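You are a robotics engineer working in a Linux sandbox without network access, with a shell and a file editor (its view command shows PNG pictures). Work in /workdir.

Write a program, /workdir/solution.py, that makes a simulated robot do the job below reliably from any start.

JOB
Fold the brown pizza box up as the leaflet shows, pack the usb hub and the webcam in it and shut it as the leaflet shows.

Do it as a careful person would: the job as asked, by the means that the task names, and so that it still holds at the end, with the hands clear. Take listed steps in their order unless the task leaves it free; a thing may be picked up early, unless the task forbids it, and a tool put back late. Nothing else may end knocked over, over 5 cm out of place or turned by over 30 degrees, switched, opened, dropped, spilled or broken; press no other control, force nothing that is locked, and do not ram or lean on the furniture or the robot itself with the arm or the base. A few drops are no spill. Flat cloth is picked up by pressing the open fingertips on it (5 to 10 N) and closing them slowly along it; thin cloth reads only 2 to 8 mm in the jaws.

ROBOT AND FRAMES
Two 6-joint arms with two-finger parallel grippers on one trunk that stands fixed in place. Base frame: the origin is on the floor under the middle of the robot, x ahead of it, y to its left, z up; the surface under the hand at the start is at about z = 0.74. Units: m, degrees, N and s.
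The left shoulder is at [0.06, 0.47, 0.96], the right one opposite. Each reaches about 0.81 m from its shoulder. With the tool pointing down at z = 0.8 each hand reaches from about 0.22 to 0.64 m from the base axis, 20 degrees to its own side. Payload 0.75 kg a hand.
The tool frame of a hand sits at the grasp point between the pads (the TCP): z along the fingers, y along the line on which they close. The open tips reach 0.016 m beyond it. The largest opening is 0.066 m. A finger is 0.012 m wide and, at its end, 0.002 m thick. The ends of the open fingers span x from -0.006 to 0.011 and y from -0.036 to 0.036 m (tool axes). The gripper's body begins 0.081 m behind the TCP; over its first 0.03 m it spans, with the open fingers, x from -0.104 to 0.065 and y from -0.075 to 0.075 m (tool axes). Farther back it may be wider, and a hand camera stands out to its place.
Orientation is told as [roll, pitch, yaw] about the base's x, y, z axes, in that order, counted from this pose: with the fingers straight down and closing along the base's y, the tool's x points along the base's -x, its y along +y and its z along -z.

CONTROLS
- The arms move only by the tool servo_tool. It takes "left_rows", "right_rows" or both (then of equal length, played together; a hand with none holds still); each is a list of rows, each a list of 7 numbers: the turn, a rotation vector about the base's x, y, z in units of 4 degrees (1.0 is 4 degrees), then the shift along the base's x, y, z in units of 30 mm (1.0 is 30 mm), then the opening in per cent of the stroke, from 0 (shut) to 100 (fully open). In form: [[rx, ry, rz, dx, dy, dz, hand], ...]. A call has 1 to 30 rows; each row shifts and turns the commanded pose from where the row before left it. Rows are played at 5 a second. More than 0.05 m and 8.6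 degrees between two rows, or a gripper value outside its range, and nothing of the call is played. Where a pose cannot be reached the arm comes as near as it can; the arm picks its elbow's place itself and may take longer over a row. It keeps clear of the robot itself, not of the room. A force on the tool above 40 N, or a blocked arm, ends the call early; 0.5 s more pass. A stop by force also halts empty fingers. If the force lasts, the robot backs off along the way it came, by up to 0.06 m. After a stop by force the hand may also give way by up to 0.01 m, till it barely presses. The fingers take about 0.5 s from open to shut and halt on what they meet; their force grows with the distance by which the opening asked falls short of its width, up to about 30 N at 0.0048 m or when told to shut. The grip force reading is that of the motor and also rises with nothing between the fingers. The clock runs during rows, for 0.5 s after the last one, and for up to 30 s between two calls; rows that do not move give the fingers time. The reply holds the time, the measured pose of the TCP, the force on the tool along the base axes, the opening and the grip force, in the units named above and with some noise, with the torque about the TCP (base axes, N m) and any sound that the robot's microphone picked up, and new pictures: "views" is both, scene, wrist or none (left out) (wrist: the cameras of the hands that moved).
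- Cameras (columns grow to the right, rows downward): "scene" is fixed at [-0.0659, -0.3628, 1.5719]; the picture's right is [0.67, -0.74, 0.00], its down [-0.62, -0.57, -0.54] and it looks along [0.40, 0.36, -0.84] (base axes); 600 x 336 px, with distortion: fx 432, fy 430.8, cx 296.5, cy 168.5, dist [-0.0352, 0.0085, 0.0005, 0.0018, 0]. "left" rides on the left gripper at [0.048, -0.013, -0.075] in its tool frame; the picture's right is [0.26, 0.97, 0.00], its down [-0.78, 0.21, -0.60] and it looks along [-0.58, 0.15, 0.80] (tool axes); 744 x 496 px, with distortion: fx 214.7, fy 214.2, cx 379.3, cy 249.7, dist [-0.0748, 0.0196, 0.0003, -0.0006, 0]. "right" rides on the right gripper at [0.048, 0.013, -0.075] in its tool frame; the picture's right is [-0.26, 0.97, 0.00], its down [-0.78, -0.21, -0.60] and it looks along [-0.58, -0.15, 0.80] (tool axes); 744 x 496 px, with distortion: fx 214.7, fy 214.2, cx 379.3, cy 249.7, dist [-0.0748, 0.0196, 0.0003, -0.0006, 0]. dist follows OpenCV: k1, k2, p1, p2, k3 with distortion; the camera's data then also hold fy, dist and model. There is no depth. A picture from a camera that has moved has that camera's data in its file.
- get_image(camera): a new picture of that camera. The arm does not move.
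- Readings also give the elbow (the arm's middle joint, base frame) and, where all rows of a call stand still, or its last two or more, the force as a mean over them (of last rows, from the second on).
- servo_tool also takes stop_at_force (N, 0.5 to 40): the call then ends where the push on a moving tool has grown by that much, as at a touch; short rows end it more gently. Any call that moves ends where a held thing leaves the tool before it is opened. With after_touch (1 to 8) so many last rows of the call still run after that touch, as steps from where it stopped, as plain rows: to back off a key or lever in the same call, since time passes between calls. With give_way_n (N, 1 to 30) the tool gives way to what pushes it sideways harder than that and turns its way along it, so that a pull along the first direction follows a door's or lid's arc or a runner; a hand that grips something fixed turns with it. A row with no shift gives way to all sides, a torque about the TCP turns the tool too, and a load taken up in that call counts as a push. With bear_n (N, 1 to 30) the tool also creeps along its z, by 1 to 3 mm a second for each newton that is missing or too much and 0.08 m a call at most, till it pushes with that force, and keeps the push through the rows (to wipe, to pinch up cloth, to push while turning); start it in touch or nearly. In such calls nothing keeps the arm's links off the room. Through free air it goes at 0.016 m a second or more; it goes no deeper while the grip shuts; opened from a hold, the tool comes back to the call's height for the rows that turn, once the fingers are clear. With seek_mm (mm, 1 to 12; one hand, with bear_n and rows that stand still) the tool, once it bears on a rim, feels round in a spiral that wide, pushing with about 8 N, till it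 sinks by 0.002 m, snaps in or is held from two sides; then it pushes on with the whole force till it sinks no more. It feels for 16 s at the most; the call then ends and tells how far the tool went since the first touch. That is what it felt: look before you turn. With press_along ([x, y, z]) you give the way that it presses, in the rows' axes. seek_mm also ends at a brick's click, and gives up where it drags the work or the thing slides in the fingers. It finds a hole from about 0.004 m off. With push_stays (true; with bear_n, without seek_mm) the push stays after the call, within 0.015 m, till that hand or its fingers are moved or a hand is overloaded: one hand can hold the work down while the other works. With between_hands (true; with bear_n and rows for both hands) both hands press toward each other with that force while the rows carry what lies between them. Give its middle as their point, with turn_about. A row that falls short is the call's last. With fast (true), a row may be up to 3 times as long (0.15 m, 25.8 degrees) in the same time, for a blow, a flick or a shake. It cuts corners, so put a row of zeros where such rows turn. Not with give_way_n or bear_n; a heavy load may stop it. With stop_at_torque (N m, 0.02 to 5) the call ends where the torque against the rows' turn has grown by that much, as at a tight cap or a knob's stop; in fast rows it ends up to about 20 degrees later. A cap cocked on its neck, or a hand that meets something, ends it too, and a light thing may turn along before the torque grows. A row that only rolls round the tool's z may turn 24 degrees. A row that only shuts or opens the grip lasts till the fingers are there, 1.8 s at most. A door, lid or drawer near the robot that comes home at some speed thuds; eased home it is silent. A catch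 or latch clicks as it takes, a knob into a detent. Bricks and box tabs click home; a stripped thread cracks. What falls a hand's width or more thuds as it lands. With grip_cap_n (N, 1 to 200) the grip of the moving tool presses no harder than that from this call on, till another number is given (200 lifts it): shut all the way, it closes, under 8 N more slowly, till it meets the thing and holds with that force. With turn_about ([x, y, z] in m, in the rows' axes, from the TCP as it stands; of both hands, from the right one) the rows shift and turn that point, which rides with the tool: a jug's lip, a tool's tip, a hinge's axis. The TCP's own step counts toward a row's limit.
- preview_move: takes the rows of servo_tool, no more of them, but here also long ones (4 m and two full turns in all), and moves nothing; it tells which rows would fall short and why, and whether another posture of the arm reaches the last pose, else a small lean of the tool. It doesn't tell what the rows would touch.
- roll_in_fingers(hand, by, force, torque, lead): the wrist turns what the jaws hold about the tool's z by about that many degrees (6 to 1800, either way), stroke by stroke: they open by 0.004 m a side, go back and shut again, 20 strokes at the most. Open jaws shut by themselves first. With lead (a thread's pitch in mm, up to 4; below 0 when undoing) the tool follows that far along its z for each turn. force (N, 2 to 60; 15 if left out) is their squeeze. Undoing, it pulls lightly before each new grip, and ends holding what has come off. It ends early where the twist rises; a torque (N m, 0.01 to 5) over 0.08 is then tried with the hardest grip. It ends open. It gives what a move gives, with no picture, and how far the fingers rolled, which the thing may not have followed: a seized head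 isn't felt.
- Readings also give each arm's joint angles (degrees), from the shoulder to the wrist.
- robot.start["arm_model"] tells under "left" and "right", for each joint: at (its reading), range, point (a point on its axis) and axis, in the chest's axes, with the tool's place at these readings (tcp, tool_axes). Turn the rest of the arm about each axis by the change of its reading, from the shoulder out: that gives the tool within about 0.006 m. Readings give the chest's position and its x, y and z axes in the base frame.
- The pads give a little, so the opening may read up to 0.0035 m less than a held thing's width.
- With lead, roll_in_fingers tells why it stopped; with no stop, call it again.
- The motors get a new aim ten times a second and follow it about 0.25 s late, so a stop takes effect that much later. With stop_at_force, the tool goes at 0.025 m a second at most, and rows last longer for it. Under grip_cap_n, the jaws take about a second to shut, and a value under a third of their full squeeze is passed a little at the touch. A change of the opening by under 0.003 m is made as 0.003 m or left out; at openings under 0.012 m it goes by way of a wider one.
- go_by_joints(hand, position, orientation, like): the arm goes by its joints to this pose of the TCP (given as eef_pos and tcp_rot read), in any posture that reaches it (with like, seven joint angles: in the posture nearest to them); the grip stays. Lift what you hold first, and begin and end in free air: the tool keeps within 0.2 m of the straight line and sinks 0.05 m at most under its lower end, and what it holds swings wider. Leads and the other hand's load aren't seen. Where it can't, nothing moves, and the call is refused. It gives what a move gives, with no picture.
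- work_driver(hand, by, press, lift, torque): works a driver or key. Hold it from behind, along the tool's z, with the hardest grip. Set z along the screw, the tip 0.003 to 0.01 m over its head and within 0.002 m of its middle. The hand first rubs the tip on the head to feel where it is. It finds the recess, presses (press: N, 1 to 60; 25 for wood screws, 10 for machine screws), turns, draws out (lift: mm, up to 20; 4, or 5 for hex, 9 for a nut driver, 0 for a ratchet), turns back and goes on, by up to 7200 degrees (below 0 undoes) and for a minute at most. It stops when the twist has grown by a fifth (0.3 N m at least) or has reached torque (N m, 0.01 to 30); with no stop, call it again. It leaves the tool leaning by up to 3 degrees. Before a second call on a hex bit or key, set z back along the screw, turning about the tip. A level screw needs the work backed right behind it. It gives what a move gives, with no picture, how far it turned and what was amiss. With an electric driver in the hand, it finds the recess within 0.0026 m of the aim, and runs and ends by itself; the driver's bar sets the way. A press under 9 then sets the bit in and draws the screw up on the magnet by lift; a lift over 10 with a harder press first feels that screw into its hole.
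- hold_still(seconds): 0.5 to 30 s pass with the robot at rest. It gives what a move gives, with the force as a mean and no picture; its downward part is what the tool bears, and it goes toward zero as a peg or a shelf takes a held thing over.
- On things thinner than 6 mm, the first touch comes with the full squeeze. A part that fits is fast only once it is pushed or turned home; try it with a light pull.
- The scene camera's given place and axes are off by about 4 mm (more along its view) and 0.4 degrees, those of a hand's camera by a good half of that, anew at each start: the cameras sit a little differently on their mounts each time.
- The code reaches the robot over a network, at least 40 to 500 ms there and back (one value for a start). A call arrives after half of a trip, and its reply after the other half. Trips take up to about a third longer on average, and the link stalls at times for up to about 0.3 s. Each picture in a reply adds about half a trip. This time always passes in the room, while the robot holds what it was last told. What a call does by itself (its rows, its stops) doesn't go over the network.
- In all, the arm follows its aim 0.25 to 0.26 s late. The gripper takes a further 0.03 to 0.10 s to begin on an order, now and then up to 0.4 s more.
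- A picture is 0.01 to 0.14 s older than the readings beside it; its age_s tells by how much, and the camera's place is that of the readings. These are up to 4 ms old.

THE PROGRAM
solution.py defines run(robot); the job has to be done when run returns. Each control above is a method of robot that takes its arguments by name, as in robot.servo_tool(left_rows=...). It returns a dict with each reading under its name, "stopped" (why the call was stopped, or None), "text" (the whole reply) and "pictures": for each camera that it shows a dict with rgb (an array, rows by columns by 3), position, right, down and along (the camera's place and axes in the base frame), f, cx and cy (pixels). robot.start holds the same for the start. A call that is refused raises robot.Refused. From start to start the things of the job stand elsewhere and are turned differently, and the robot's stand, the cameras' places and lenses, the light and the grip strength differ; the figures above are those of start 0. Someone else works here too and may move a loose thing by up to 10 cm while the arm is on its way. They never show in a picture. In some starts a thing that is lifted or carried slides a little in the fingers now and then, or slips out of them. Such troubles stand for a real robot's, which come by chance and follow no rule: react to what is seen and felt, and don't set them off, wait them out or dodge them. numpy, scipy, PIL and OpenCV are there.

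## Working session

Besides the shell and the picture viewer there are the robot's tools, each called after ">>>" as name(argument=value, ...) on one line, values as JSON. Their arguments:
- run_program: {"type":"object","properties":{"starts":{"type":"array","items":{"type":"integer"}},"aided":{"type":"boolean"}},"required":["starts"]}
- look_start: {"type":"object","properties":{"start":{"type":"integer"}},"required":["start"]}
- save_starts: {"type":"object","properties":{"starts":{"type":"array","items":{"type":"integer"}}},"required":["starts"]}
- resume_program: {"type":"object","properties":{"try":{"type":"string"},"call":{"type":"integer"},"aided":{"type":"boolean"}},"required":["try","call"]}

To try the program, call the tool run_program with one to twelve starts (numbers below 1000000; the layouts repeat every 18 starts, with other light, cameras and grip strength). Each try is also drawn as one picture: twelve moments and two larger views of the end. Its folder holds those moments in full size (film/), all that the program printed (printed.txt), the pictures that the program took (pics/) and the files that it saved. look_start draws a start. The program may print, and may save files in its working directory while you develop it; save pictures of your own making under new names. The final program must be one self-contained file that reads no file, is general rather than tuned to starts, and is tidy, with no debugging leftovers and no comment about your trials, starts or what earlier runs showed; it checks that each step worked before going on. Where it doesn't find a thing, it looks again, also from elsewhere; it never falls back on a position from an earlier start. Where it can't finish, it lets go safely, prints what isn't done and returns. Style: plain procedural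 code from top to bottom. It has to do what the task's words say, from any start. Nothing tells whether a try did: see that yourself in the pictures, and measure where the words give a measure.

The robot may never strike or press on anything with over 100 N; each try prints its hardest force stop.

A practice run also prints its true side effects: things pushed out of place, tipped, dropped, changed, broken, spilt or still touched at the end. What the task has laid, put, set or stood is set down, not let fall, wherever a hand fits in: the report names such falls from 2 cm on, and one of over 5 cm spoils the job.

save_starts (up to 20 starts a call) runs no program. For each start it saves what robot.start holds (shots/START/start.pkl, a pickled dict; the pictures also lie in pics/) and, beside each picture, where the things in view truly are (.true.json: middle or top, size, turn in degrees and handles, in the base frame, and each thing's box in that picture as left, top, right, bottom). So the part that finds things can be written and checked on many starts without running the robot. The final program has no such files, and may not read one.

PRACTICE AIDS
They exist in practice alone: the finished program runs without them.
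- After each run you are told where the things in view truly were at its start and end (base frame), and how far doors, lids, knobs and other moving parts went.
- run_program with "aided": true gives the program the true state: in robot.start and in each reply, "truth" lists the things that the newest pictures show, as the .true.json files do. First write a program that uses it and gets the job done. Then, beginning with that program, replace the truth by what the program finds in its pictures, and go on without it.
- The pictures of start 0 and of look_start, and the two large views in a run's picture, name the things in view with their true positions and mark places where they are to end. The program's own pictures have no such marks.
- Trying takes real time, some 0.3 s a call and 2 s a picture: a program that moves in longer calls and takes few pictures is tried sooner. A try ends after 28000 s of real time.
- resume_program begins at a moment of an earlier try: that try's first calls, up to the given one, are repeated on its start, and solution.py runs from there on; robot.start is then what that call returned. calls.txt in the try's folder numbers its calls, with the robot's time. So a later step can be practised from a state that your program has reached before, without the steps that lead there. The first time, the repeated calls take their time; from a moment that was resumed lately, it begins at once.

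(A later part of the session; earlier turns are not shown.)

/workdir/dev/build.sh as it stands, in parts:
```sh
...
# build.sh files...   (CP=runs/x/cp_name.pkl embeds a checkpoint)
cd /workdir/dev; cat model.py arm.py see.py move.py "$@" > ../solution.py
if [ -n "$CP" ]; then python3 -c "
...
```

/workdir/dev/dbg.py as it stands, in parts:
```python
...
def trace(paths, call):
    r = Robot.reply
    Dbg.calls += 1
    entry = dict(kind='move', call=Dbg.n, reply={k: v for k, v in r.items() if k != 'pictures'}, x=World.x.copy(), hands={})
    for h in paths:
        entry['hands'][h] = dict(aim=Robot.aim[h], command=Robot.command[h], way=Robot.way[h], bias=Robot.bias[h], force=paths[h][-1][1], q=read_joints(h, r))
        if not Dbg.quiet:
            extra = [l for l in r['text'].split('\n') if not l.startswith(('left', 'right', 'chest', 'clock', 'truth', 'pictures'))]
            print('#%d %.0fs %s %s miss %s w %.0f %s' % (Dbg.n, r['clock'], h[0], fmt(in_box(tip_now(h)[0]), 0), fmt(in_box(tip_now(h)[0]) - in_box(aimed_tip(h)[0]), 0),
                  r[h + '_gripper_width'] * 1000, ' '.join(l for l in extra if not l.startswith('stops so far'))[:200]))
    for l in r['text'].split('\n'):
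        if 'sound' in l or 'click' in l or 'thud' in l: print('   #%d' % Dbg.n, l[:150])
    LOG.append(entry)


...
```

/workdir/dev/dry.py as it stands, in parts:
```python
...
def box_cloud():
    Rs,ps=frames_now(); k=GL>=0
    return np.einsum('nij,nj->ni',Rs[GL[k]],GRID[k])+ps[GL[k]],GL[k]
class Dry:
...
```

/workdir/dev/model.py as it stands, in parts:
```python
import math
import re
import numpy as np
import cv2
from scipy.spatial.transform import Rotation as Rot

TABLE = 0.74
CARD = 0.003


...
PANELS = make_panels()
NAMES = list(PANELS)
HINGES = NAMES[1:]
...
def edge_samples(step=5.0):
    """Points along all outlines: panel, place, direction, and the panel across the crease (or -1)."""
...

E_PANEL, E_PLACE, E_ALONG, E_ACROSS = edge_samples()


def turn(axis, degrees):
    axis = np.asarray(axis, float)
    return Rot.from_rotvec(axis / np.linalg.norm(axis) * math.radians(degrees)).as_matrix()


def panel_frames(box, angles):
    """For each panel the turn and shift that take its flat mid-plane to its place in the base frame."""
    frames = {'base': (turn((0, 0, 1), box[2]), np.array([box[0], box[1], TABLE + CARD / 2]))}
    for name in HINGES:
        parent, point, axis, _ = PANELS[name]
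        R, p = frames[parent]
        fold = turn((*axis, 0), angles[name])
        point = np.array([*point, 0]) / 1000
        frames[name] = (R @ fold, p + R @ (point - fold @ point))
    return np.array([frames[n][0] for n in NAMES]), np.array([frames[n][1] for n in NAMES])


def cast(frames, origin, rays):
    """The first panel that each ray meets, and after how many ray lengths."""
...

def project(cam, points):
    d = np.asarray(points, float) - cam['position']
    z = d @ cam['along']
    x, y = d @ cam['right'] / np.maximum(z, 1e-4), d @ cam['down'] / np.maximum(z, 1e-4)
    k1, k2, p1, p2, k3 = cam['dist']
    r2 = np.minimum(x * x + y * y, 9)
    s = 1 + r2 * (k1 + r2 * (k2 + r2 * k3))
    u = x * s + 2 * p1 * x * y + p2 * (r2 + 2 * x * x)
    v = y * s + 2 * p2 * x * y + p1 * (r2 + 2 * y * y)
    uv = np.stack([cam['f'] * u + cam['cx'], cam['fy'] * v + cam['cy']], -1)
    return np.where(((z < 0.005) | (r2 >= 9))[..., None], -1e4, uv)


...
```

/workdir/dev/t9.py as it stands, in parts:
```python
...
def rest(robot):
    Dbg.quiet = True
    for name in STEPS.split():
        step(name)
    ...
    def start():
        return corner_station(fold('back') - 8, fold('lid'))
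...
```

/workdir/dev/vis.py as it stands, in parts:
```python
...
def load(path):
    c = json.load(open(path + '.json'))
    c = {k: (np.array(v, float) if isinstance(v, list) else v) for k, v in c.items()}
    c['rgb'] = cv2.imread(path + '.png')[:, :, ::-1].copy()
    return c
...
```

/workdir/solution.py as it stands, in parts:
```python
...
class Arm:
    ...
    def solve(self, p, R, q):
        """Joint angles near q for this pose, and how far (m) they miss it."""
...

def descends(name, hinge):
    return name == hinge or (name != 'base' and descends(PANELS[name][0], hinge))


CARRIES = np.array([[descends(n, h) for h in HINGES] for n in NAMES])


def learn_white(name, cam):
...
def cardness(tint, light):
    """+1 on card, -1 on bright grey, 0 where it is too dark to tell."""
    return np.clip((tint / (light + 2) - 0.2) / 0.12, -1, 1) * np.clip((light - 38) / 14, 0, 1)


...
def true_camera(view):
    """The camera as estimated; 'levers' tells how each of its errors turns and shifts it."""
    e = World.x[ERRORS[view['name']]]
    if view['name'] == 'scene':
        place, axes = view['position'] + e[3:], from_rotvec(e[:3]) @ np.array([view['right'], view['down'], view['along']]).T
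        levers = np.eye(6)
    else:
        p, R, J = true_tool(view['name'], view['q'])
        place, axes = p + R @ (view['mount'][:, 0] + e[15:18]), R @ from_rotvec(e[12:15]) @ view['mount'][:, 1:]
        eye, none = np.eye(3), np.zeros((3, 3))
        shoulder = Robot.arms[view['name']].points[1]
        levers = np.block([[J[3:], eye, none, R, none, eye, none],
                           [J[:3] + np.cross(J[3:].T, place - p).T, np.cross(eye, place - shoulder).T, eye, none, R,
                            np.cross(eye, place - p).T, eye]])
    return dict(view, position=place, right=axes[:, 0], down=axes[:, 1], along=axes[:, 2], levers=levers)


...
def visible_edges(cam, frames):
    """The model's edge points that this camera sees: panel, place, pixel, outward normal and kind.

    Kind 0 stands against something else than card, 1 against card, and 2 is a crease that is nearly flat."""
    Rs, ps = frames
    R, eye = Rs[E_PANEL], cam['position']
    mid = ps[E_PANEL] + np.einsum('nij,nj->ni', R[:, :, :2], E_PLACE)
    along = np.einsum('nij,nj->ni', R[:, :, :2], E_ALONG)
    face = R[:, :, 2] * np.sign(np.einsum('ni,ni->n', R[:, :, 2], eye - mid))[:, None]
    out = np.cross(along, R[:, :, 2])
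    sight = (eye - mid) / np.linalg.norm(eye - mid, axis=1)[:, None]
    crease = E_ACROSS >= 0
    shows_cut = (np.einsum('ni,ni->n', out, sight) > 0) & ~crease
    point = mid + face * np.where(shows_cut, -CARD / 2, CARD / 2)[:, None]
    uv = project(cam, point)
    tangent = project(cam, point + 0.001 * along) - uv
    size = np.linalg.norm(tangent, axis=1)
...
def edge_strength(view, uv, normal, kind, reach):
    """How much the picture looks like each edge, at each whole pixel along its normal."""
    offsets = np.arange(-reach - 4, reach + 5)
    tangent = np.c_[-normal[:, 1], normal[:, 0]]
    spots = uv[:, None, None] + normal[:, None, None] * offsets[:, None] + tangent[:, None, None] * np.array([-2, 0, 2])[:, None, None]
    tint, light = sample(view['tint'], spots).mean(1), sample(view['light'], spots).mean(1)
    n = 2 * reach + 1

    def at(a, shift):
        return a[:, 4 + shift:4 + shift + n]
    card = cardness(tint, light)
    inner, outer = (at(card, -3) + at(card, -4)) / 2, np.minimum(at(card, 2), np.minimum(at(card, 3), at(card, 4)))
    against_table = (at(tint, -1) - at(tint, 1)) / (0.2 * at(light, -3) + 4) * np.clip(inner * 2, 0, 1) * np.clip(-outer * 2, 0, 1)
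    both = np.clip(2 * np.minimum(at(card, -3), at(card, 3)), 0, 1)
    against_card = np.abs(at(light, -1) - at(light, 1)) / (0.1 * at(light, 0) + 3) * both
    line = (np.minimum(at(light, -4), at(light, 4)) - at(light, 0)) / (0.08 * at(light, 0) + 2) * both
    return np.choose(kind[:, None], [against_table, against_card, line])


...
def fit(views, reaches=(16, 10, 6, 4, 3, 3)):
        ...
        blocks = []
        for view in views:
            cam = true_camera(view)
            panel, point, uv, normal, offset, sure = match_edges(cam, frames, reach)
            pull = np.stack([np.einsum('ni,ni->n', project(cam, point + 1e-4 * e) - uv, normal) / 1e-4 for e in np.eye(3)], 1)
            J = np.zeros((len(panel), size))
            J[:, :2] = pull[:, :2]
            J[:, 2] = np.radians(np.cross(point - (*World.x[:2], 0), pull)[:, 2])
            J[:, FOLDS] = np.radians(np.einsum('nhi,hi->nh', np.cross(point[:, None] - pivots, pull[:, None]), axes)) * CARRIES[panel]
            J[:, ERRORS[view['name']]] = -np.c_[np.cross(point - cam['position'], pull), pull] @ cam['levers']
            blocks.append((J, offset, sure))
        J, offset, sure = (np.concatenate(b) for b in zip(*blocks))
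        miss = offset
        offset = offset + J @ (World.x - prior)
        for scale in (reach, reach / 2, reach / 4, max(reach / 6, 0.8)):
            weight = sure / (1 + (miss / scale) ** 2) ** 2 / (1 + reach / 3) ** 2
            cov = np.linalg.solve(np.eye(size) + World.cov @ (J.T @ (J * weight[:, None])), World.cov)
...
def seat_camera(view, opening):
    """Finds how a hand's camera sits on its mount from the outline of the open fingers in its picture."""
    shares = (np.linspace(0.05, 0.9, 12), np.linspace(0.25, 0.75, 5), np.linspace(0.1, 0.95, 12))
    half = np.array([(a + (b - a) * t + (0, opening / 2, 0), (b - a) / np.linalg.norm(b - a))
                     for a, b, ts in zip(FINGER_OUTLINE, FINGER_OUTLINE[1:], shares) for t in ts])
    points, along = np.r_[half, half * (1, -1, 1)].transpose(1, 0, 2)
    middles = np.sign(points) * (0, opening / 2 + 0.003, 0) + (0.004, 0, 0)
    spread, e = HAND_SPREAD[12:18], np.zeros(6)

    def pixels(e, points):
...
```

View /workdir/my/a.png

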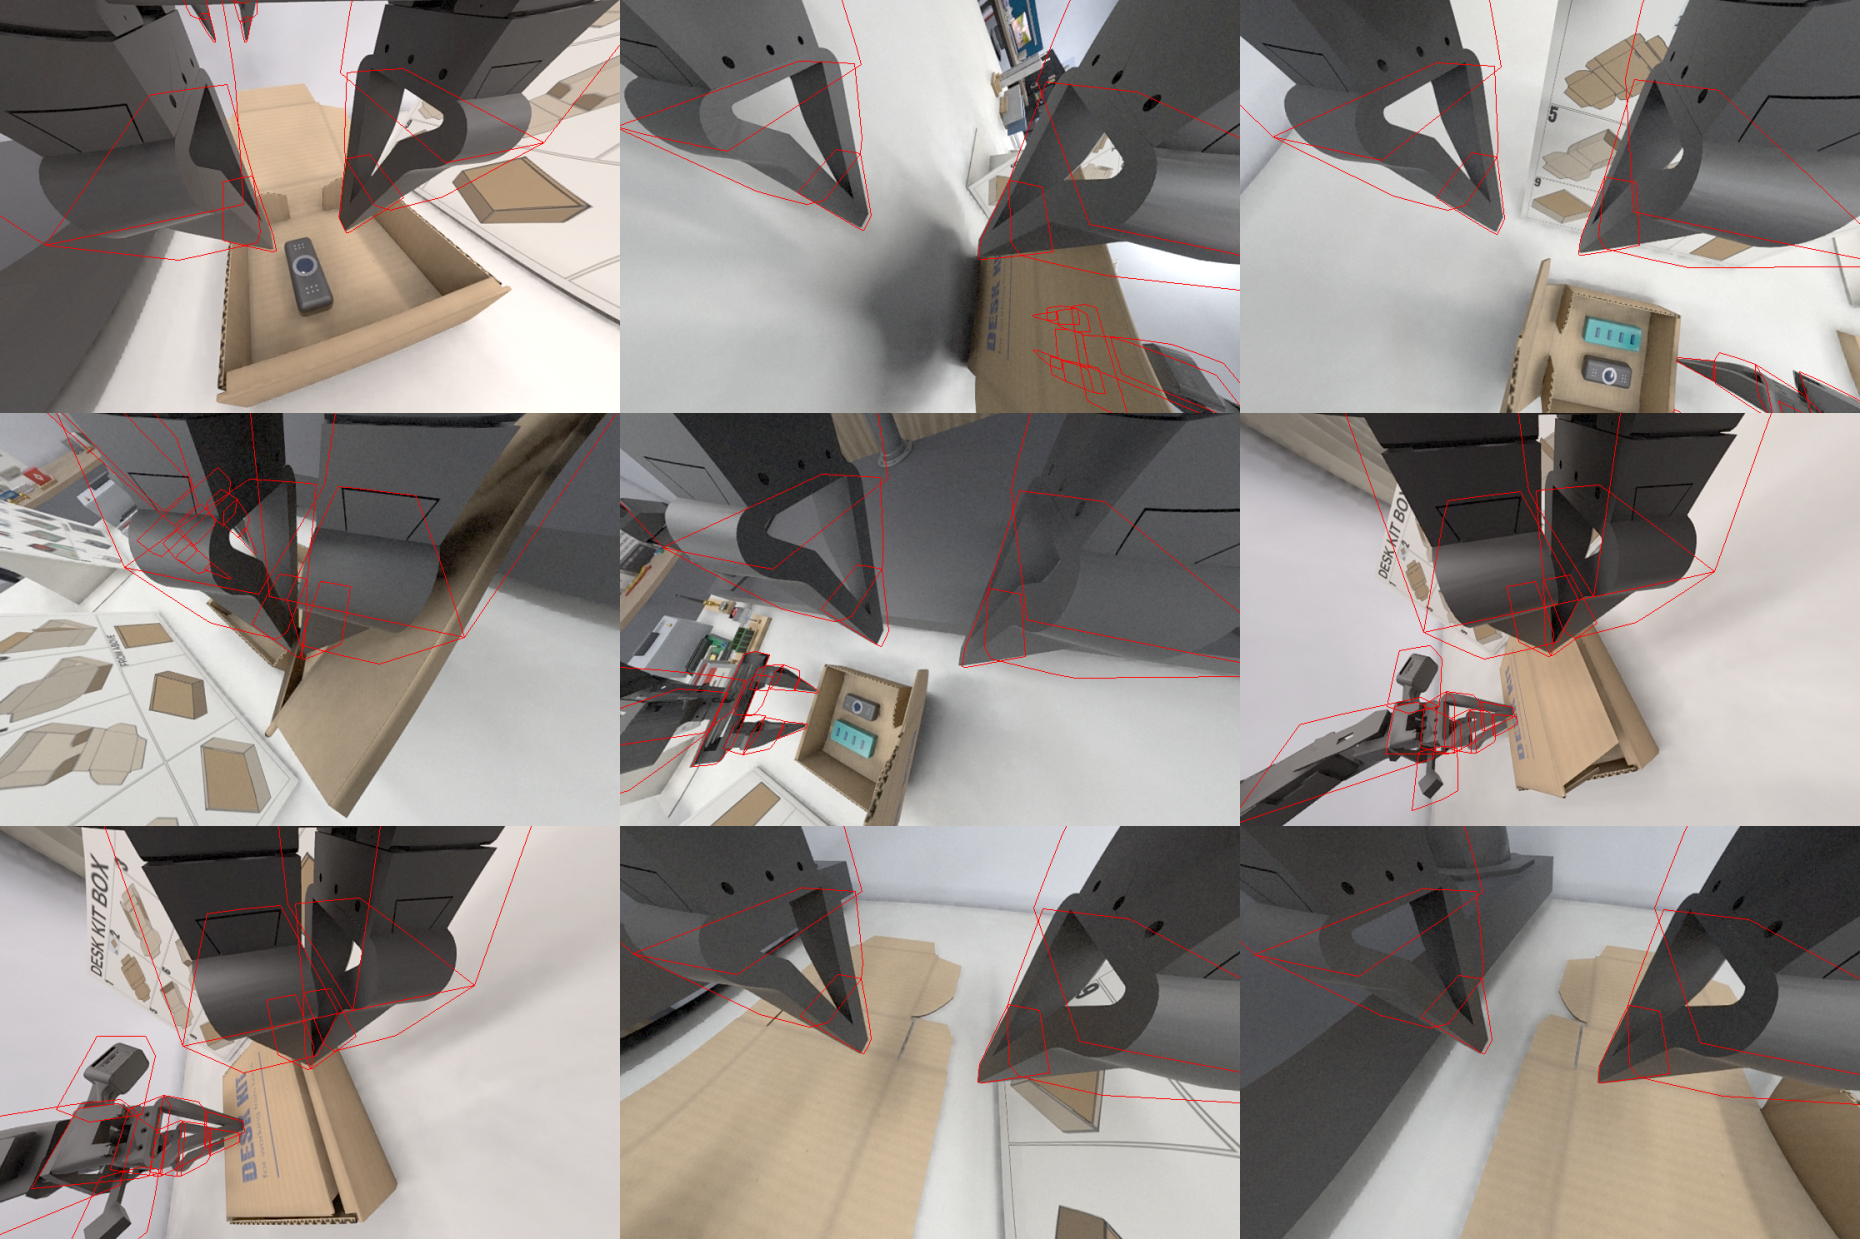

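```bash
cd /workdir; df -h . | tail -1; nproc; free -g | head -2
cd dev2; python3 - <<'E'
s=open('../dev/model.py').read()
s=s.replace('''import math
import re
import numpy as np
import cv2
from scipy.spatial.transform import Rotation as Rot

TABLE = 0.74
CARD = 0.003
''','''"""Folds a pizza box as its leaflet shows, packs a usb hub and a webcam in it, and shuts it.

The box's frame has its origin in the middle of the floor, X away from the robot and Y toward the lid.
Places on the box are in mm; folds are in degrees, 0 when flat. A crease springs back, so each is bent well beyond its goal.
"""
import itertools
import math
import re
from types import SimpleNamespace

import cv2
import numpy as np
from scipy.optimize import minimize
from scipy.spatial.transform import Rotation

TABLE = 0.74
CARD = 0.003
UP = np.array([0.0, 0.0, 1.0])


class Trouble(Exception):
    """A step could not be done."""


# ---------------------------------------------------------------- geometry


def rotvec(R):
    return Rotation.from_matrix(R).as_rotvec()


def spin(axis, radians):
    x, y, z = axis
    K = np.array([[0, -z, y], [z, 0, -x], [-y, x, 0]])
    return np.eye(3) + math.sin(radians) * K + (1 - math.cos(radians)) * K @ K


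def from_rotvec(v):
    size = np.linalg.norm(v)
    return spin(v / max(size, 1e-12), size)


def yawed(degrees):
    return spin(UP, math.radians(degrees))


def heading(degrees):
    return np.array([math.cos(math.radians(degrees)), math.sin(math.radians(degrees))])


def block(x0, x1, y0, y1, *heights):
    return list(itertools.product((x0, x1), (y0, y1), heights))


# ---------------------------------------------------------------- the box's model
''')
a=s.index('def turn(axis'); b=s.index('def panel_frames')
s=s[:a]+s[b:]
s=s.replace("turn((0, 0, 1), box[2])","yawed(box[2])").replace("fold = turn((*axis, 0), angles[name])","bend = spin((*axis, 0), math.radians(angles[name]))").replace("(R @ fold, p + R @ (point - fold @ point))","(R @ bend, p + R @ (point - bend @ point))")
s=s.replace('''E_PANEL, E_PLACE, E_ALONG, E_ACROSS = edge_samples()
''','''def descends(name, hinge):
    return name == hinge or (name != 'base' and descends(PANELS[name][0], hinge))


EDGE_PANEL, EDGE_PLACE, EDGE_ALONG, EDGE_ACROSS = edge_samples()
CARRIES = np.array([[descends(name, hinge) for hinge in HINGES] for name in NAMES])
''')
a=s.index('def project(cam')
open('model.py','w').write(s[:a].rstrip()+'\n')
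E
cat > arm.py <<'E'


# ---------------------------------------------------------------- the arms and what is known

HANDS = ('left', 'right')
JOINTS = [0, 1, 3, 4, 5, 6]
TIP = np.array([0.004, 0.0, 0.016])
STROKE = 66.0
FINGER_PARTS = [block(-1, 9.5, -0.3, 1.5, 16.6) + block(-13, 16.5, 2, 15.5, -19),
                block(-13, 16.5, 2, 16, -19) + block(-19, 23, 3, 27, -24) + block(-28, 30, 3, 30, -52),
                block(-28, 30, 0, 30, -52) + block(-20, 20, -3, 26, -76)]
BODY_PARTS = [block(-20, 20, -74, 74, -98, -77), block(-42, 25, -25, 25, -225, -97),
              block(-120, -40, -24, 24, -138, -93), block(20, 66, -27, 27, -92, -68)]

# One estimate holds the box's x, y and yaw, its folds, and the errors of the arms and the scene camera.
# An arm's errors: joint zeros, turn and shift of its shoulder, of the camera on its mount, and a local rest.
BOX, FOLDS = slice(0, 3), slice(3, 17)
ERRORS = {'left': slice(17, 41), 'right': slice(41, 65), 'scene': slice(65, 71)}
HAND_SPREAD = np.array([0.02, 0.03, 0.03, 0.04, 0.04, 0.04] + [0.012] * 3 + [0.006] * 3
                       + [0.004] * 3 + [0.002] * 3 + [0.003] * 3 + [0.0007] * 3)
SPREAD = np.r_[np.zeros(17), HAND_SPREAD, HAND_SPREAD, [0.007] * 3, [0.004] * 3]

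world = SimpleNamespace(x=None, cov=None, white={}, items={})
rig = SimpleNamespace(robot=None, reply=None, arms={}, command={}, aim={}, way={}, bias={}, grip={}, force={}, holds={}, press={})


def doubt(index, spread, value=None):
    """Forgets what is known of some entries of the estimate, but for a value and its spread."""
    index = np.arange(len(world.x))[index]
    world.cov[index, :] = 0
    world.cov[:, index] = 0
    world.cov[index, index] = np.square(spread)
    if value is not None:
        world.x[index] = value


def loosen(index, spread):
    index = np.arange(len(world.x))[index]
    world.cov[index, index] += np.square(spread)


def slot(hinge):
    return FOLDS.start + HINGES.index(hinge)


def fold(hinge):
    return world.x[slot(hinge)]


def frames_now(**folds):
    return panel_frames(world.x[BOX], dict(zip(HINGES, world.x[FOLDS]), **folds))


def read_chain(start, hand):
    """The joints of one arm in the base frame; joint angles are in radians."""
    model, chest, axes = start['arm_model'][hand], np.array(start['chest position']), np.array(start['chest axes'], float)
    joint_axes = np.array(model['axis'])[JOINTS] @ axes
    return SimpleNamespace(zero=np.radians(model['at'])[JOINTS], limits=np.radians(model['range'])[JOINTS],
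                           points=np.array(model['point'])[JOINTS] @ axes + chest,
                           axes=joint_axes / np.linalg.norm(joint_axes, axis=1)[:, None],
                           tcp=np.array(model['tcp']) @ axes + chest,
                           tool=Rotation.from_matrix((np.array(model['tool_axes']) @ axes).T).as_matrix())


def forward(hand, q):
    """The TCP, the tool's axes, the Jacobian and the joints' places."""
    arm = rig.arms[hand]
    R, p, axes, points = np.eye(3), np.zeros(3), [], []
    for axis, point, angle in zip(arm.axes, arm.points, q - arm.zero):
        axes.append(R @ axis)
        points.append(p + R @ point)
        R = R @ spin(axis, angle)
        p = points[-1] - R @ point
    tcp = p + R @ arm.tcp
    axes, points = np.array(axes), np.array(points)
    return tcp, R @ arm.tool, np.r_[np.cross(axes, tcp - points).T, axes.T], points


def inverse(hand, p, R, q):
    """Joint angles near q for this pose, and how far (m) they miss it."""
    for _ in range(40):
        tcp, axes, J, _ = forward(hand, q)
        miss = np.r_[p - tcp, 0.2 * rotvec(R @ axes.T)]
        if np.linalg.norm(miss) < 5e-5:
            break
        J = J * np.array([1, 1, 1, 0.2, 0.2, 0.2])[:, None]
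        step = np.linalg.solve(J.T @ J + 1e-5 * np.eye(6), J.T @ miss)
        q = np.clip(q + step * min(1, 0.4 / np.abs(step).max()), *rig.arms[hand].limits.T)
    return q, np.linalg.norm(miss)


def read_pose(hand):
    turn = Rotation.from_euler('xyz', rig.reply[hand + '_tcp_rot'], degrees=True).as_matrix()
    return np.array(rig.reply[hand + '_eef_pos'], float), turn @ np.diag([-1.0, 1.0, -1.0])


def read_joints(hand):
    return inverse(hand, *read_pose(hand), np.radians(rig.reply[hand + '_joint angles'])[JOINTS])[0]


def opening(hand):
    return rig.reply[hand + '_gripper_width'] * 1000


def true_tool(hand, q):
    """Where the TCP truly is at these joint readings, the tool's axes and the Jacobian."""
    shoulder, e = rig.arms[hand].points[1], world.x[ERRORS[hand]]
    p, R, J, _ = forward(hand, q + e[:6])
    stand = from_rotvec(e[6:9])
    return shoulder + stand @ (p - shoulder) + e[9:12] + e[21:24], from_rotvec(e[18:21]) @ stand @ R, J


def hand_parts(gap):
    """A hand as convex parts, in m in its tool frame; the first six are its fingers."""
    fingers = [(np.array(part) + (0, gap / 2, 0)) * (1, side, 1) for part in FINGER_PARTS for side in (1, -1)]
    return [np.array(part) / 1000 for part in fingers + BODY_PARTS]
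E
cat > see.py <<'E'


# ---------------------------------------------------------------- pictures


def project(cam, points):
    d = np.asarray(points, float) - cam['position']
    z = d @ cam['along']
    x, y = d @ cam['right'] / np.maximum(z, 1e-4), d @ cam['down'] / np.maximum(z, 1e-4)
    k1, k2, p1, p2, k3 = cam['dist']
    r2 = np.minimum(x * x + y * y, 9)
    s = 1 + r2 * (k1 + r2 * (k2 + r2 * k3))
    u = x * s + 2 * p1 * x * y + p2 * (r2 + 2 * x * x)
    v = y * s + 2 * p2 * x * y + p1 * (r2 + 2 * y * y)
    uv = np.stack([cam['f'] * u + cam['cx'], cam['fy'] * v + cam['cy']], -1)
    return np.where(((z < 0.005) | (r2 >= 9))[..., None], -1e4, uv)


def rays_of(cam, uv):
    K = np.array([[cam['f'], 0, cam['cx']], [0, cam['fy'], cam['cy']], [0, 0, 1.0]])
    xy = cv2.undistortPointsIter(np.asarray(uv, float).reshape(-1, 1, 2), K, np.asarray(cam['dist'], float), None, None,
                                 (cv2.TERM_CRITERIA_COUNT, 12, 0)).reshape(-1, 2)
    return xy[:, :1] * cam['right'] + xy[:, 1:] * cam['down'] + cam['along']


def sample(image, uv):
    flat = uv.reshape(-1, uv.shape[-2], 2).astype(np.float32)
    out = cv2.remap(image, flat[..., 0], flat[..., 1], cv2.INTER_LINEAR, borderMode=cv2.BORDER_CONSTANT, borderValue=0)
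    return out.reshape(uv.shape[:-1])


def pixel_grid(cam, step):
    rows, columns = cam['rgb'].shape[:2]
    return np.mgrid[2:columns:step, 2:rows:step].reshape(2, -1).T


def table_colour(cam):
    """The colour of the bright parts of the table before the robot."""
    uv = pixel_grid(cam, 5)
    rays = rays_of(cam, uv)
    spot = cam['position'] + rays * ((TABLE - cam['position'][2]) / np.minimum(rays[:, 2:], -1e-3))
    near = (spot[:, 0] > 0.15) & (spot[:, 0] < 0.65) & (np.abs(spot[:, 1] - 0.1) < 0.5)
    colour = cv2.blur(cam['rgb'], (5, 5))[uv[:, 1], uv[:, 0]][near | (near.sum() < 500)].astype(float) + 1
    return np.median(colour[colour[:, 2] >= np.percentile(colour[:, 2], 85)], 0)


def true_camera(view):
    """The camera as estimated; 'levers' tells how each of its errors turns and shifts it."""
    e = world.x[ERRORS[view['name']]]
    if view['name'] == 'scene':
        place, axes = view['position'] + e[3:], from_rotvec(e[:3]) @ np.array([view['right'], view['down'], view['along']]).T
        levers = np.eye(6)
    else:
        p, R, J = true_tool(view['name'], view['q'])
        place, axes = p + R @ (view['mount'][:, 0] + e[15:18]), R @ from_rotvec(e[12:15]) @ view['mount'][:, 1:]
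        eye, none, shoulder = np.eye(3), np.zeros((3, 3)), rig.arms[view['name']].points[1]
        levers = np.block([[J[3:], eye, none, R, none, eye, none],
                           [J[:3] + np.cross(J[3:].T, place - p).T, np.cross(eye, place - shoulder).T, eye, none, R,
                            np.cross(eye, place - p).T, eye]])
    return dict(view, position=place, right=axes[:, 0], down=axes[:, 1], along=axes[:, 2], levers=levers)


def robot_mask(view):
    """The pixels of a picture that the robot's own hands and arms may cover."""
    cam, mask = true_camera(view), np.zeros(view['light'].shape, np.uint8)
    cube = np.array(block(-0.04, 0.04, -0.04, 0.04, -0.04, 0.04))
    for hand in HANDS:
        q = read_joints(hand)
        (p, R, _), joints = true_tool(hand, q), forward(hand, q)[3]
        parts = [p + part @ R.T for part in hand_parts(opening(hand))]
        links = [np.r_[joints[a] + cube, joints[b] + cube] for a, b in ((1, 2), (2, 4))]
        for part in parts[:6] if hand == view['name'] else parts + links:
            uv = project(cam, np.concatenate([part + t * (part[:, None] - part) for t in (0.0, 0.15, 0.3, 0.5)]).reshape(-1, 3))
            if np.sum(uv[:, 0] > -1e4) > 2:
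                cv2.fillConvexPoly(mask, cv2.convexHull(uv[uv[:, 0] > -1e4].astype(np.int32)), 1)
    return cv2.dilate(mask, np.ones((7, 7))) > 0


def cardness(tint, light):
    """+1 on card, -1 on bright grey, 0 where it is too dark to tell."""
    return np.clip((tint / (light + 2) - 0.2) / 0.12, -1, 1) * np.clip((light - 38) / 14, 0, 1)


def prepare(name, cam):
    """A camera's picture with maps of how light and how brown each pixel is, and of what the robot leaves open."""
    rgb = cv2.GaussianBlur(cam['rgb'].astype(np.float32), (0, 0), 0.8) / world.white[name].astype(np.float32)
    view = dict(cam, name=name, balanced=rgb, tint=rgb[..., 0] - rgb[..., 2], light=rgb.mean(2))
    if name in HANDS:
        p, R = read_pose(name)
        view['q'] = read_joints(name)
        view['mount'] = R.T @ np.array([cam['position'] - p, cam['right'], cam['down'], cam['along']]).T
    card = cardness(view['tint'], view['light'])
    view['open'] = (~robot_mask(view) | (card > 0.9)).astype(np.float32)
    view['card'] = card * view['open']
    return view


def views_of(*cameras):
    """The pictures of the last reply, and new ones where it has none."""
    pictures = dict(rig.reply.get('pictures') or {})
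    for name in cameras:
        if name not in pictures:
            pictures.update(rig.robot.get_image(camera=name)['pictures'])
    rig.reply = dict(rig.reply, pictures=pictures)
    return [prepare(name, pictures[name]) for name in cameras]


FINGER_OUTLINE = np.array([(-12.57, 2.87, -19), (-0.79, -0.23, 15.52), (9.0, 0.2, 16.56), (16.27, 15.09, -19)]) / 1000


def seat_camera(view):
    """Finds how a hand's camera sits on its mount from the outline of the open fingers in its picture."""
    shares = (np.linspace(0.05, 0.9, 12), np.linspace(0.25, 0.75, 5), np.linspace(0.1, 0.95, 12))
    half_gap = opening(view['name']) / 2000
    half = np.array([(a + (b - a) * t + (0, half_gap, 0), (b - a) / np.linalg.norm(b - a))
                     for a, b, ts in zip(FINGER_OUTLINE, FINGER_OUTLINE[1:], shares) for t in ts])
    points, along = np.r_[half, half * (1, -1, 1)].transpose(1, 0, 2)
    middles = np.sign(points) * (0, half_gap + 0.003, 0) + (0.004, 0, 0)
    spread, e = HAND_SPREAD[12:18], np.zeros(6)

    def pixels(e, points):
        right, down, ahead = (from_rotvec(e[:3]) @ view['mount'][:, 1:]).T
        return project(dict(view, position=view['mount'][:, 0] + e[3:], right=right, down=down, along=ahead), points)
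    for reach in (14, 10, 6, 4, 3, 3):
        uv = pixels(e, points)
        normal = (pixels(e, points + 0.001 * along) - uv)[:, ::-1] * (1, -1)
        normal *= (np.sign(np.sum((uv - pixels(e, middles)) * normal, 1)) / np.linalg.norm(normal, axis=1))[:, None]
        offsets = np.arange(-reach, reach + 0.1, 0.25)
        light = sample(view['light'], uv[:, None] + normal[:, None] * offsets[:, None])
        rise = light[:, 4:] - light[:, :-4]
        J = np.stack([np.sum((pixels(e + 1e-5 * k, points) - uv) * normal, 1) / 1e-5 for k in np.eye(6)], 1)
        miss = offsets[2:-2][rise.argmax(1)]
        offset, sure = miss + J @ e, np.clip((rise.max(1) - 4) / 8, 0, 1)
        for scale in (reach, reach / 2, max(reach / 4, 0.7)):
            weight = sure / (1 + (miss / scale) ** 2) ** 2
            cov = np.linalg.inv(np.diag(spread ** -2.0) + J.T @ (J * weight[:, None]))
            e = cov @ (J.T @ (weight * offset))
            miss = offset - J @ e
    if np.sum(sure * (np.abs(miss) < 1)) > 0.4 * len(points):
        index = np.arange(12, 18) + ERRORS[view['name']].start
        doubt(index, 0, e)
        world.cov[np.ix_(index, index)] = cov


# ---------------------------------------------------------------- fitting the box's model to pictures

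KIND_WEIGHT = np.array([1.0, 0.5, 0.3])


def visible_edges(cam, frames):
    """The model's edge points that this camera sees: panel, place, pixel, outward normal and kind.

    Kind 0 stands against something else than card, 1 against card, and 2 is a crease that is nearly flat."""
    Rs, ps = frames
    R, eye = Rs[EDGE_PANEL], cam['position']
    mid = ps[EDGE_PANEL] + np.einsum('nij,nj->ni', R[:, :, :2], EDGE_PLACE)
    along = np.einsum('nij,nj->ni', R[:, :, :2], EDGE_ALONG)
    face = R[:, :, 2] * np.sign(np.einsum('ni,ni->n', R[:, :, 2], eye - mid))[:, None]
    out = np.cross(along, R[:, :, 2])
    crease = EDGE_ACROSS >= 0
    shows_cut = (np.einsum('ni,ni->n', out, eye - mid) > 0) & ~crease
    point = mid + face * np.where(shows_cut, -CARD / 2, CARD / 2)[:, None]
    uv = project(cam, point)
    tangent = project(cam, point + 0.001 * along) - uv
    size = np.linalg.norm(tangent, axis=1)
    normal = np.c_[tangent[:, 1], -tangent[:, 0]] / np.maximum(size, 1e-6)[:, None]
    normal *= np.sign(np.einsum('ni,ni->n', normal, project(cam, point + 0.001 * out) - uv) + 1e-12)[:, None]
    clear = sample(cam['open'], uv[:, None] + normal[:, None] * np.array([-4, 4])[:, None]).min(1) > 0.9
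    index = np.flatnonzero(clear & (size > 0.15) & (size < 20))
    if len(index) == 0:
        return index, point[index], uv[index], normal[index], index
    first, reach = cast(frames, eye, mid[index] - 0.0015 * out[index] - eye)
    shown = (first == EDGE_PANEL[index]) | ((1 - reach) * np.linalg.norm(mid[index] - eye, axis=1) < 0.0025)
    beyond, _ = cast(frames, eye, rays_of(cam, uv[index] + 3 * normal[index]))
    bend = np.einsum('ni,ni->n', R[index, :, 2], Rs[EDGE_ACROSS[index], :, 2])
    kind = np.where(beyond < 0, 0, np.where(crease[index] & (bend > 0.95), 2, 1))
    twice = crease[index] & (beyond == EDGE_ACROSS[index]) & (EDGE_ACROSS[index] > EDGE_PANEL[index])
    keep = shown & ~twice
    index = index[keep]
    return EDGE_PANEL[index], point[index], uv[index], normal[index], kind[keep]


def edge_strength(view, uv, normal, kind, reach):
    """How much the picture looks like each edge, at each whole pixel along its normal."""
    offsets = np.arange(-reach - 4, reach + 5)
    tangent = np.c_[-normal[:, 1], normal[:, 0]]
    spots = uv[:, None, None] + normal[:, None, None] * offsets[:, None] + tangent[:, None, None] * np.array([-2, 0, 2])[:, None, None]
    tint, light, clear = (sample(view[name], spots).mean(1) for name in ('tint', 'light', 'open'))

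    def near(a, shift):
        return a[:, 4 + shift:5 + shift + 2 * reach]
    card = cardness(tint, light) * (clear > 0.9)
    inner, outer = (near(card, -3) + near(card, -4)) / 2, np.minimum.reduce([near(card, k) for k in (2, 3, 4)])
    against_table = (near(tint, -1) - near(tint, 1)) / (0.2 * near(light, -3) + 4) * np.clip(inner * 2, 0, 1) * np.clip(-outer * 2, 0, 1)
    both = np.clip(2 * np.minimum(near(card, -3), near(card, 3)), 0, 1)
    against_card = np.abs(near(light, -1) - near(light, 1)) / (0.1 * near(light, 0) + 3) * both
    line = (np.minimum(near(light, -4), near(light, 4)) - near(light, 0)) / (0.08 * near(light, 0) + 2) * both
    return np.choose(kind[:, None], [against_table, against_card, line])


def match_edges(cam, frames, reach):
    """The visible edge points, with how far along its normal the picture has each of them, and how surely."""
    panel, point, uv, normal, kind = visible_edges(cam, frames)
    offset = sure = np.zeros(0)
    if len(panel):
        strength = edge_strength(cam, uv, normal, kind, reach + 1)
        offsets = np.arange(-reach, reach + 1)
        peaks = (strength[:, 1:-1] >= strength[:, :-2]) & (strength[:, 1:-1] >= strength[:, 2:])
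        best = (np.minimum(strength[:, 1:-1], 1) * peaks * (1 - 0.5 * np.abs(offsets) / reach)).argmax(1)
        rows = np.arange(len(best))
        a, b, c = strength[rows, best], strength[rows, best + 1], strength[rows, best + 2]
        offset = offsets[best] + np.clip(0.5 * (a - c) / np.minimum(a - 2 * b + c, -1e-6), -0.5, 0.5)
        sure = np.clip((b - 0.25) / 0.4, 0, 1) * peaks[rows, best]
    return SimpleNamespace(panel=panel, point=point, uv=uv, normal=normal, kind=kind, offset=offset, sure=sure)


def edge_slopes(cam, frames, edges):
    """How each edge point moves along its normal with each entry of the estimate."""
    Rs, ps = frames
    axes = np.array([R @ (*PANELS[hinge][2], 0) for hinge, R in zip(HINGES, Rs[1:])])
    pivots = np.array([p + R @ (*PANELS[hinge][1], 0) / 1000 for hinge, R, p in zip(HINGES, Rs[1:], ps[1:])])
    point = edges.point
    pull = np.stack([np.einsum('ni,ni->n', project(cam, point + 1e-4 * e) - edges.uv, edges.normal) / 1e-4 for e in np.eye(3)], 1)
    J = np.zeros((len(point), len(world.x)))
    J[:, :2] = pull[:, :2]
    J[:, 2] = np.radians(np.cross(point - (*world.x[:2], 0), pull)[:, 2])
    J[:, FOLDS] = np.radians(np.einsum('nhi,hi->nh', np.cross(point[:, None] - pivots, pull[:, None]), axes)) * CARRIES[edges.panel]
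    J[:, ERRORS[cam['name']]] = -np.c_[np.cross(point - cam['position'], pull), pull] @ cam['levers']
    return J


def fit(views, reaches=(16, 10, 6, 4, 3, 3), without=()):
    """Updates the estimate till the model's edges lie on those of the pictures, but for the panels on some hinges."""
    prior, used = world.x.copy(), ~CARRIES[:, [HINGES.index(hinge) for hinge in without]].any(1)
    for reach in reaches:
        frames, blocks = frames_now(), []
        for cam in map(true_camera, views):
            edges = match_edges(cam, frames, reach)
            trust = (KIND_WEIGHT * (1, reach <= 8, reach <= 4))[edges.kind] * used[edges.panel]
            blocks.append((edge_slopes(cam, frames, edges), edges.offset, edges.sure * trust))
        J, miss, sure = (np.concatenate(b) for b in zip(*blocks))
        offset = miss + J @ (world.x - prior)
        for scale in (reach, reach / 2, reach / 4, max(reach / 6, 0.8)):
            weight = sure / (1 + (miss / scale) ** 2) ** 2 / (1 + reach / 3) ** 2
            cov = np.linalg.solve(np.eye(len(prior)) + world.cov @ (J.T @ (J * weight[:, None])), world.cov)
            change = cov @ (J.T @ (weight * offset))
            miss = offset - J @ change
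        world.x = prior + change
    return (cov + cov.T) / 2


def coloured_rays(cam, step=6):
    """Rays through the pixels that are clearly card or clearly not, and what each counts when the model covers it."""
    uv = pixel_grid(cam, step)
    card = cam['card'][uv[:, 1], uv[:, 0]]
    return rays_of(cam, uv[np.abs(card) > 0.3]), card[np.abs(card) > 0.3] * step ** 2 / 90


def scan(views, ranges, step=3):
    """Tries the folds of some hinges over their ranges and keeps those that explain the pictures best."""
    cams = [true_camera(view) for view in views]
    rays = [coloured_rays(cam) for cam in cams]

    def score(angles):
        frames, total = frames_now(**dict(zip(ranges, angles))), 0
        for cam, (ray, worth) in zip(cams, rays):
            edges = match_edges(cam, frames, 4)
            total += worth @ (cast(frames, cam['position'], ray)[0] >= 0)
            total += KIND_WEIGHT[edges.kind] @ (edges.sure * (1 - np.abs(edges.offset) / 8) - 0.3)
        return total
    trials = list(itertools.product(*(np.arange(low, high + 1, step) for low, high in ranges.values())))
    scores = [score(t) for t in trials]
    world.x[[slot(hinge) for hinge in ranges]] = trials[int(np.argmax(scores))]
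    return np.array(trials), np.array(scores)
E
cat > lib.py <<'E'
import os
_d = os.path.dirname(os.path.abspath(__file__))
for _f in os.environ.get('PARTS', 'model arm see move items job').split():
    if os.path.exists(os.path.join(_d, _f + '.py')): exec(compile(open(os.path.join(_d, _f + '.py')).read(), _f + '.py', 'exec'))
import json, glob, pickle, time, sys
np.set_printoptions(suppress=True, linewidth=200, precision=2)
def fmt(a, d=1): return '(' + ' '.join('%.*f' % (d, v) for v in a) + ')'
def truth(s):
    seen = {}
    for f in glob.glob(f'/workdir/shots/{s}/pics/*.true.json'):
        for t in json.load(open(f))['things']: seen[t['name']] = t
    return seen
E
cat > /tmp/t1.py <<'E'
import sys; sys.path.insert(0,'/workdir/dev2')
import lib; from lib import *
R={'side':(0,160),'fear':(-40,170),'bear':(-40,170),'wing':(0,160),'flap':(-15,130),'back':(0,95),'lid':(0,95),'front':(0,95),'inner':(0,100)}
def go(run):
    d=pickle.load(open(glob.glob('/workdir/runs/%s_*/log.pkl'%run)[0],'rb')); rig.arms={h:read_chain(d['first'],h) for h in HANDS}; world.white=d['white']; last={}; out=[]
    for e in d['log']:
        if e['kind']=='move': rig.reply=e['reply']; continue
        if rig.reply is None: continue
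        t=e['truth']; ch=[h for h in HINGES if h in t and h!='top' and abs(t[h]-last.get(h,t[h]))>2.5]; last.update({h:t[h] for h in HINGES if h in t})
        for h in ch:
            world.x=e['x'].copy(); world.cov=e['cov'].copy(); views=[prepare(v['name'],v) for v in e['views']]
            t0=time.time(); T,S=scan(views,{h:R[h.rstrip('+-')]}); b=fold(h); far=np.abs(T[:,0]-t[h])>8
            doubt(slot(h),3); world.cov=fit(views,(8,5,3,3))
            out.append('%s %d %s %s true %.0f scan %.0f fit %.1f sd %.1f margin %.0f%s'%(run,e['n'],views[0]['name'][0],h,t[h],b,fold(h),world.cov[slot(h),slot(h)]**.5,S[~far].max()-S[far].max() if (~far).any() else 0,'  BAD' if abs(fold(h)-t[h])>4 else ''))
    return out
from multiprocessing import Pool
t0=time.time()
for o in Pool(4).map(go,['044','045','046','049','058','064']):
    print(len(o),'cases; bad:'); print('\n'.join(l for l in o if 'BAD' in l or (' side' in l and int(l.split()[5])<20)))
print(time.time()-t0)
E
OMP_NUM_THREADS=1 python3 /tmp/t1.py
```

```text
/dev/vda        252G  2.9G   79G   4% /
2
               total        used        free      shared  buff/cache   available
Mem:               3           0           3           0           0           3
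10 cases; bad:
044 11 l side+ true 4 scan 6 fit 5.4 sd 2.1 margin 13
044 20 l side- true 8 scan 9 fit 8.8 sd 2.0 margin 2
044 22 l fear- true -13 scan -40 fit -40.0 sd 3.0 margin 0  BAD
31 cases; bad:
045 24 l bear+ true -29 scan 125 fit 125.1 sd 2.9 margin -1  BAD
045 30 r fear- true 158 scan 71 fit 71.0 sd 3.0 margin -5  BAD
045 34 r fear+ true 89 scan 80 fit 80.0 sd 3.0 margin -3  BAD
045 34 r fear- true 88 scan 80 fit 80.0 sd 3.0 margin -0  BAD
045 35 r fear+ true 83 scan 77 fit 76.9 sd 1.8 margin 1  BAD
045 35 r fear- true 84 scan 77 fit 77.0 sd 1.9 margin 0  BAD
045 36 r fear+ true 90 scan 71 fit 69.9 sd 1.4 margin -6  BAD
045 36 r fear- true 92 scan 167 fit 167.0 sd 3.0 margin -4  BAD
045 37 r fear- true 95 scan -28 fit -28.0 sd 2.9 margin -4  BAD
045 38 r fear- true 98 scan 170 fit 170.0 sd 3.0 margin -3  BAD
045 39 r side+ true 90 scan 108 fit 107.9 sd 3.0 margin -1  BAD
045 39 r side- true 90 scan 99 fit 99.0 sd 3.0 margin -3  BAD
045 39 r fear- true 91 scan 131 fit 131.0 sd 3.0 margin -4  BAD
045 40 r inner true 52 scan 75 fit 74.9 sd 3.0 margin -6  BAD
045 42 r side- true 87 scan 102 fit 101.9 sd 1.4 margin -1  BAD
045 42 r fear- true 85 scan 53 fit 53.0 sd 3.0 margin -0  BAD
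4 cases; bad:
046 37 r fear- true 90 scan -40 fit -40.0 sd 3.0 margin 0  BAD
046 39 r inner true 111 scan 96 fit 95.8 sd 2.2 margin 0  BAD
4 cases; bad:
049 47 l bear+ true 163 scan 50 fit 50.0 sd 3.0 margin -1  BAD
049 50 l bear- true 166 scan -40 fit -40.0 sd 3.0 margin -0  BAD
14 cases; bad:
058 54 l lid true 11 scan 24 fit 24.3 sd 0.9 margin -74  BAD
058 54 l flap true 13 scan 51 fit 50.5 sd 2.0 margin -60  BAD
058 64 l lid true 59 scan 48 fit 48.1 sd 3.0 margin -2  BAD
058 64 l bear+ true 90 scan 80 fit 80.4 sd 1.7 margin -1  BAD
058 65 l bear+ true 87 scan 65 fit 65.0 sd 3.0 margin -1  BAD
058 69 l wing+ true 124 scan 120 fit 120.2 sd 2.2 margin 2  BAD
37 cases; bad:
064 64 l lid true 60 scan 42 fit 41.7 sd 1.2 margin -4  BAD
064 64 l bear+ true 90 scan 77 fit 75.9 sd 1.6 margin -1  BAD
064 65 l bear+ true 87 scan 77 fit 77.0 sd 3.0 margin -0  BAD
064 70 l wing- true 153 scan 159 fit 158.6 sd 2.8 margin 3  BAD
064 71 l lid true 32 scan 39 fit 38.6 sd 0.6 margin 135  BAD
064 71 l flap true -2 scan 27 fit 26.8 sd 2.2 margin -173  BAD
064 74 l flap true 64 scan 69 fit 67.7 sd 1.3 margin 3  BAD
064 76 l lid true 65 scan 27 fit 26.5 sd 1.1 margin -9  BAD
064 76 l bear+ true 90 scan 80 fit 79.4 sd 1.2 margin -0  BAD
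064 78 r flap true 117 scan 42 fit 41.0 sd 2.9 margin -7  BAD
064 79 r lid true 80 scan 93 fit 93.0 sd 1.6 margin -2  BAD
064 79 r flap true 123 scan 66 fit 63.7 sd 1.2 margin -6  BAD
064 80 r flap true 89 scan 60 fit 56.7 sd 1.6 margin -4  BAD
91.99844169616699
```

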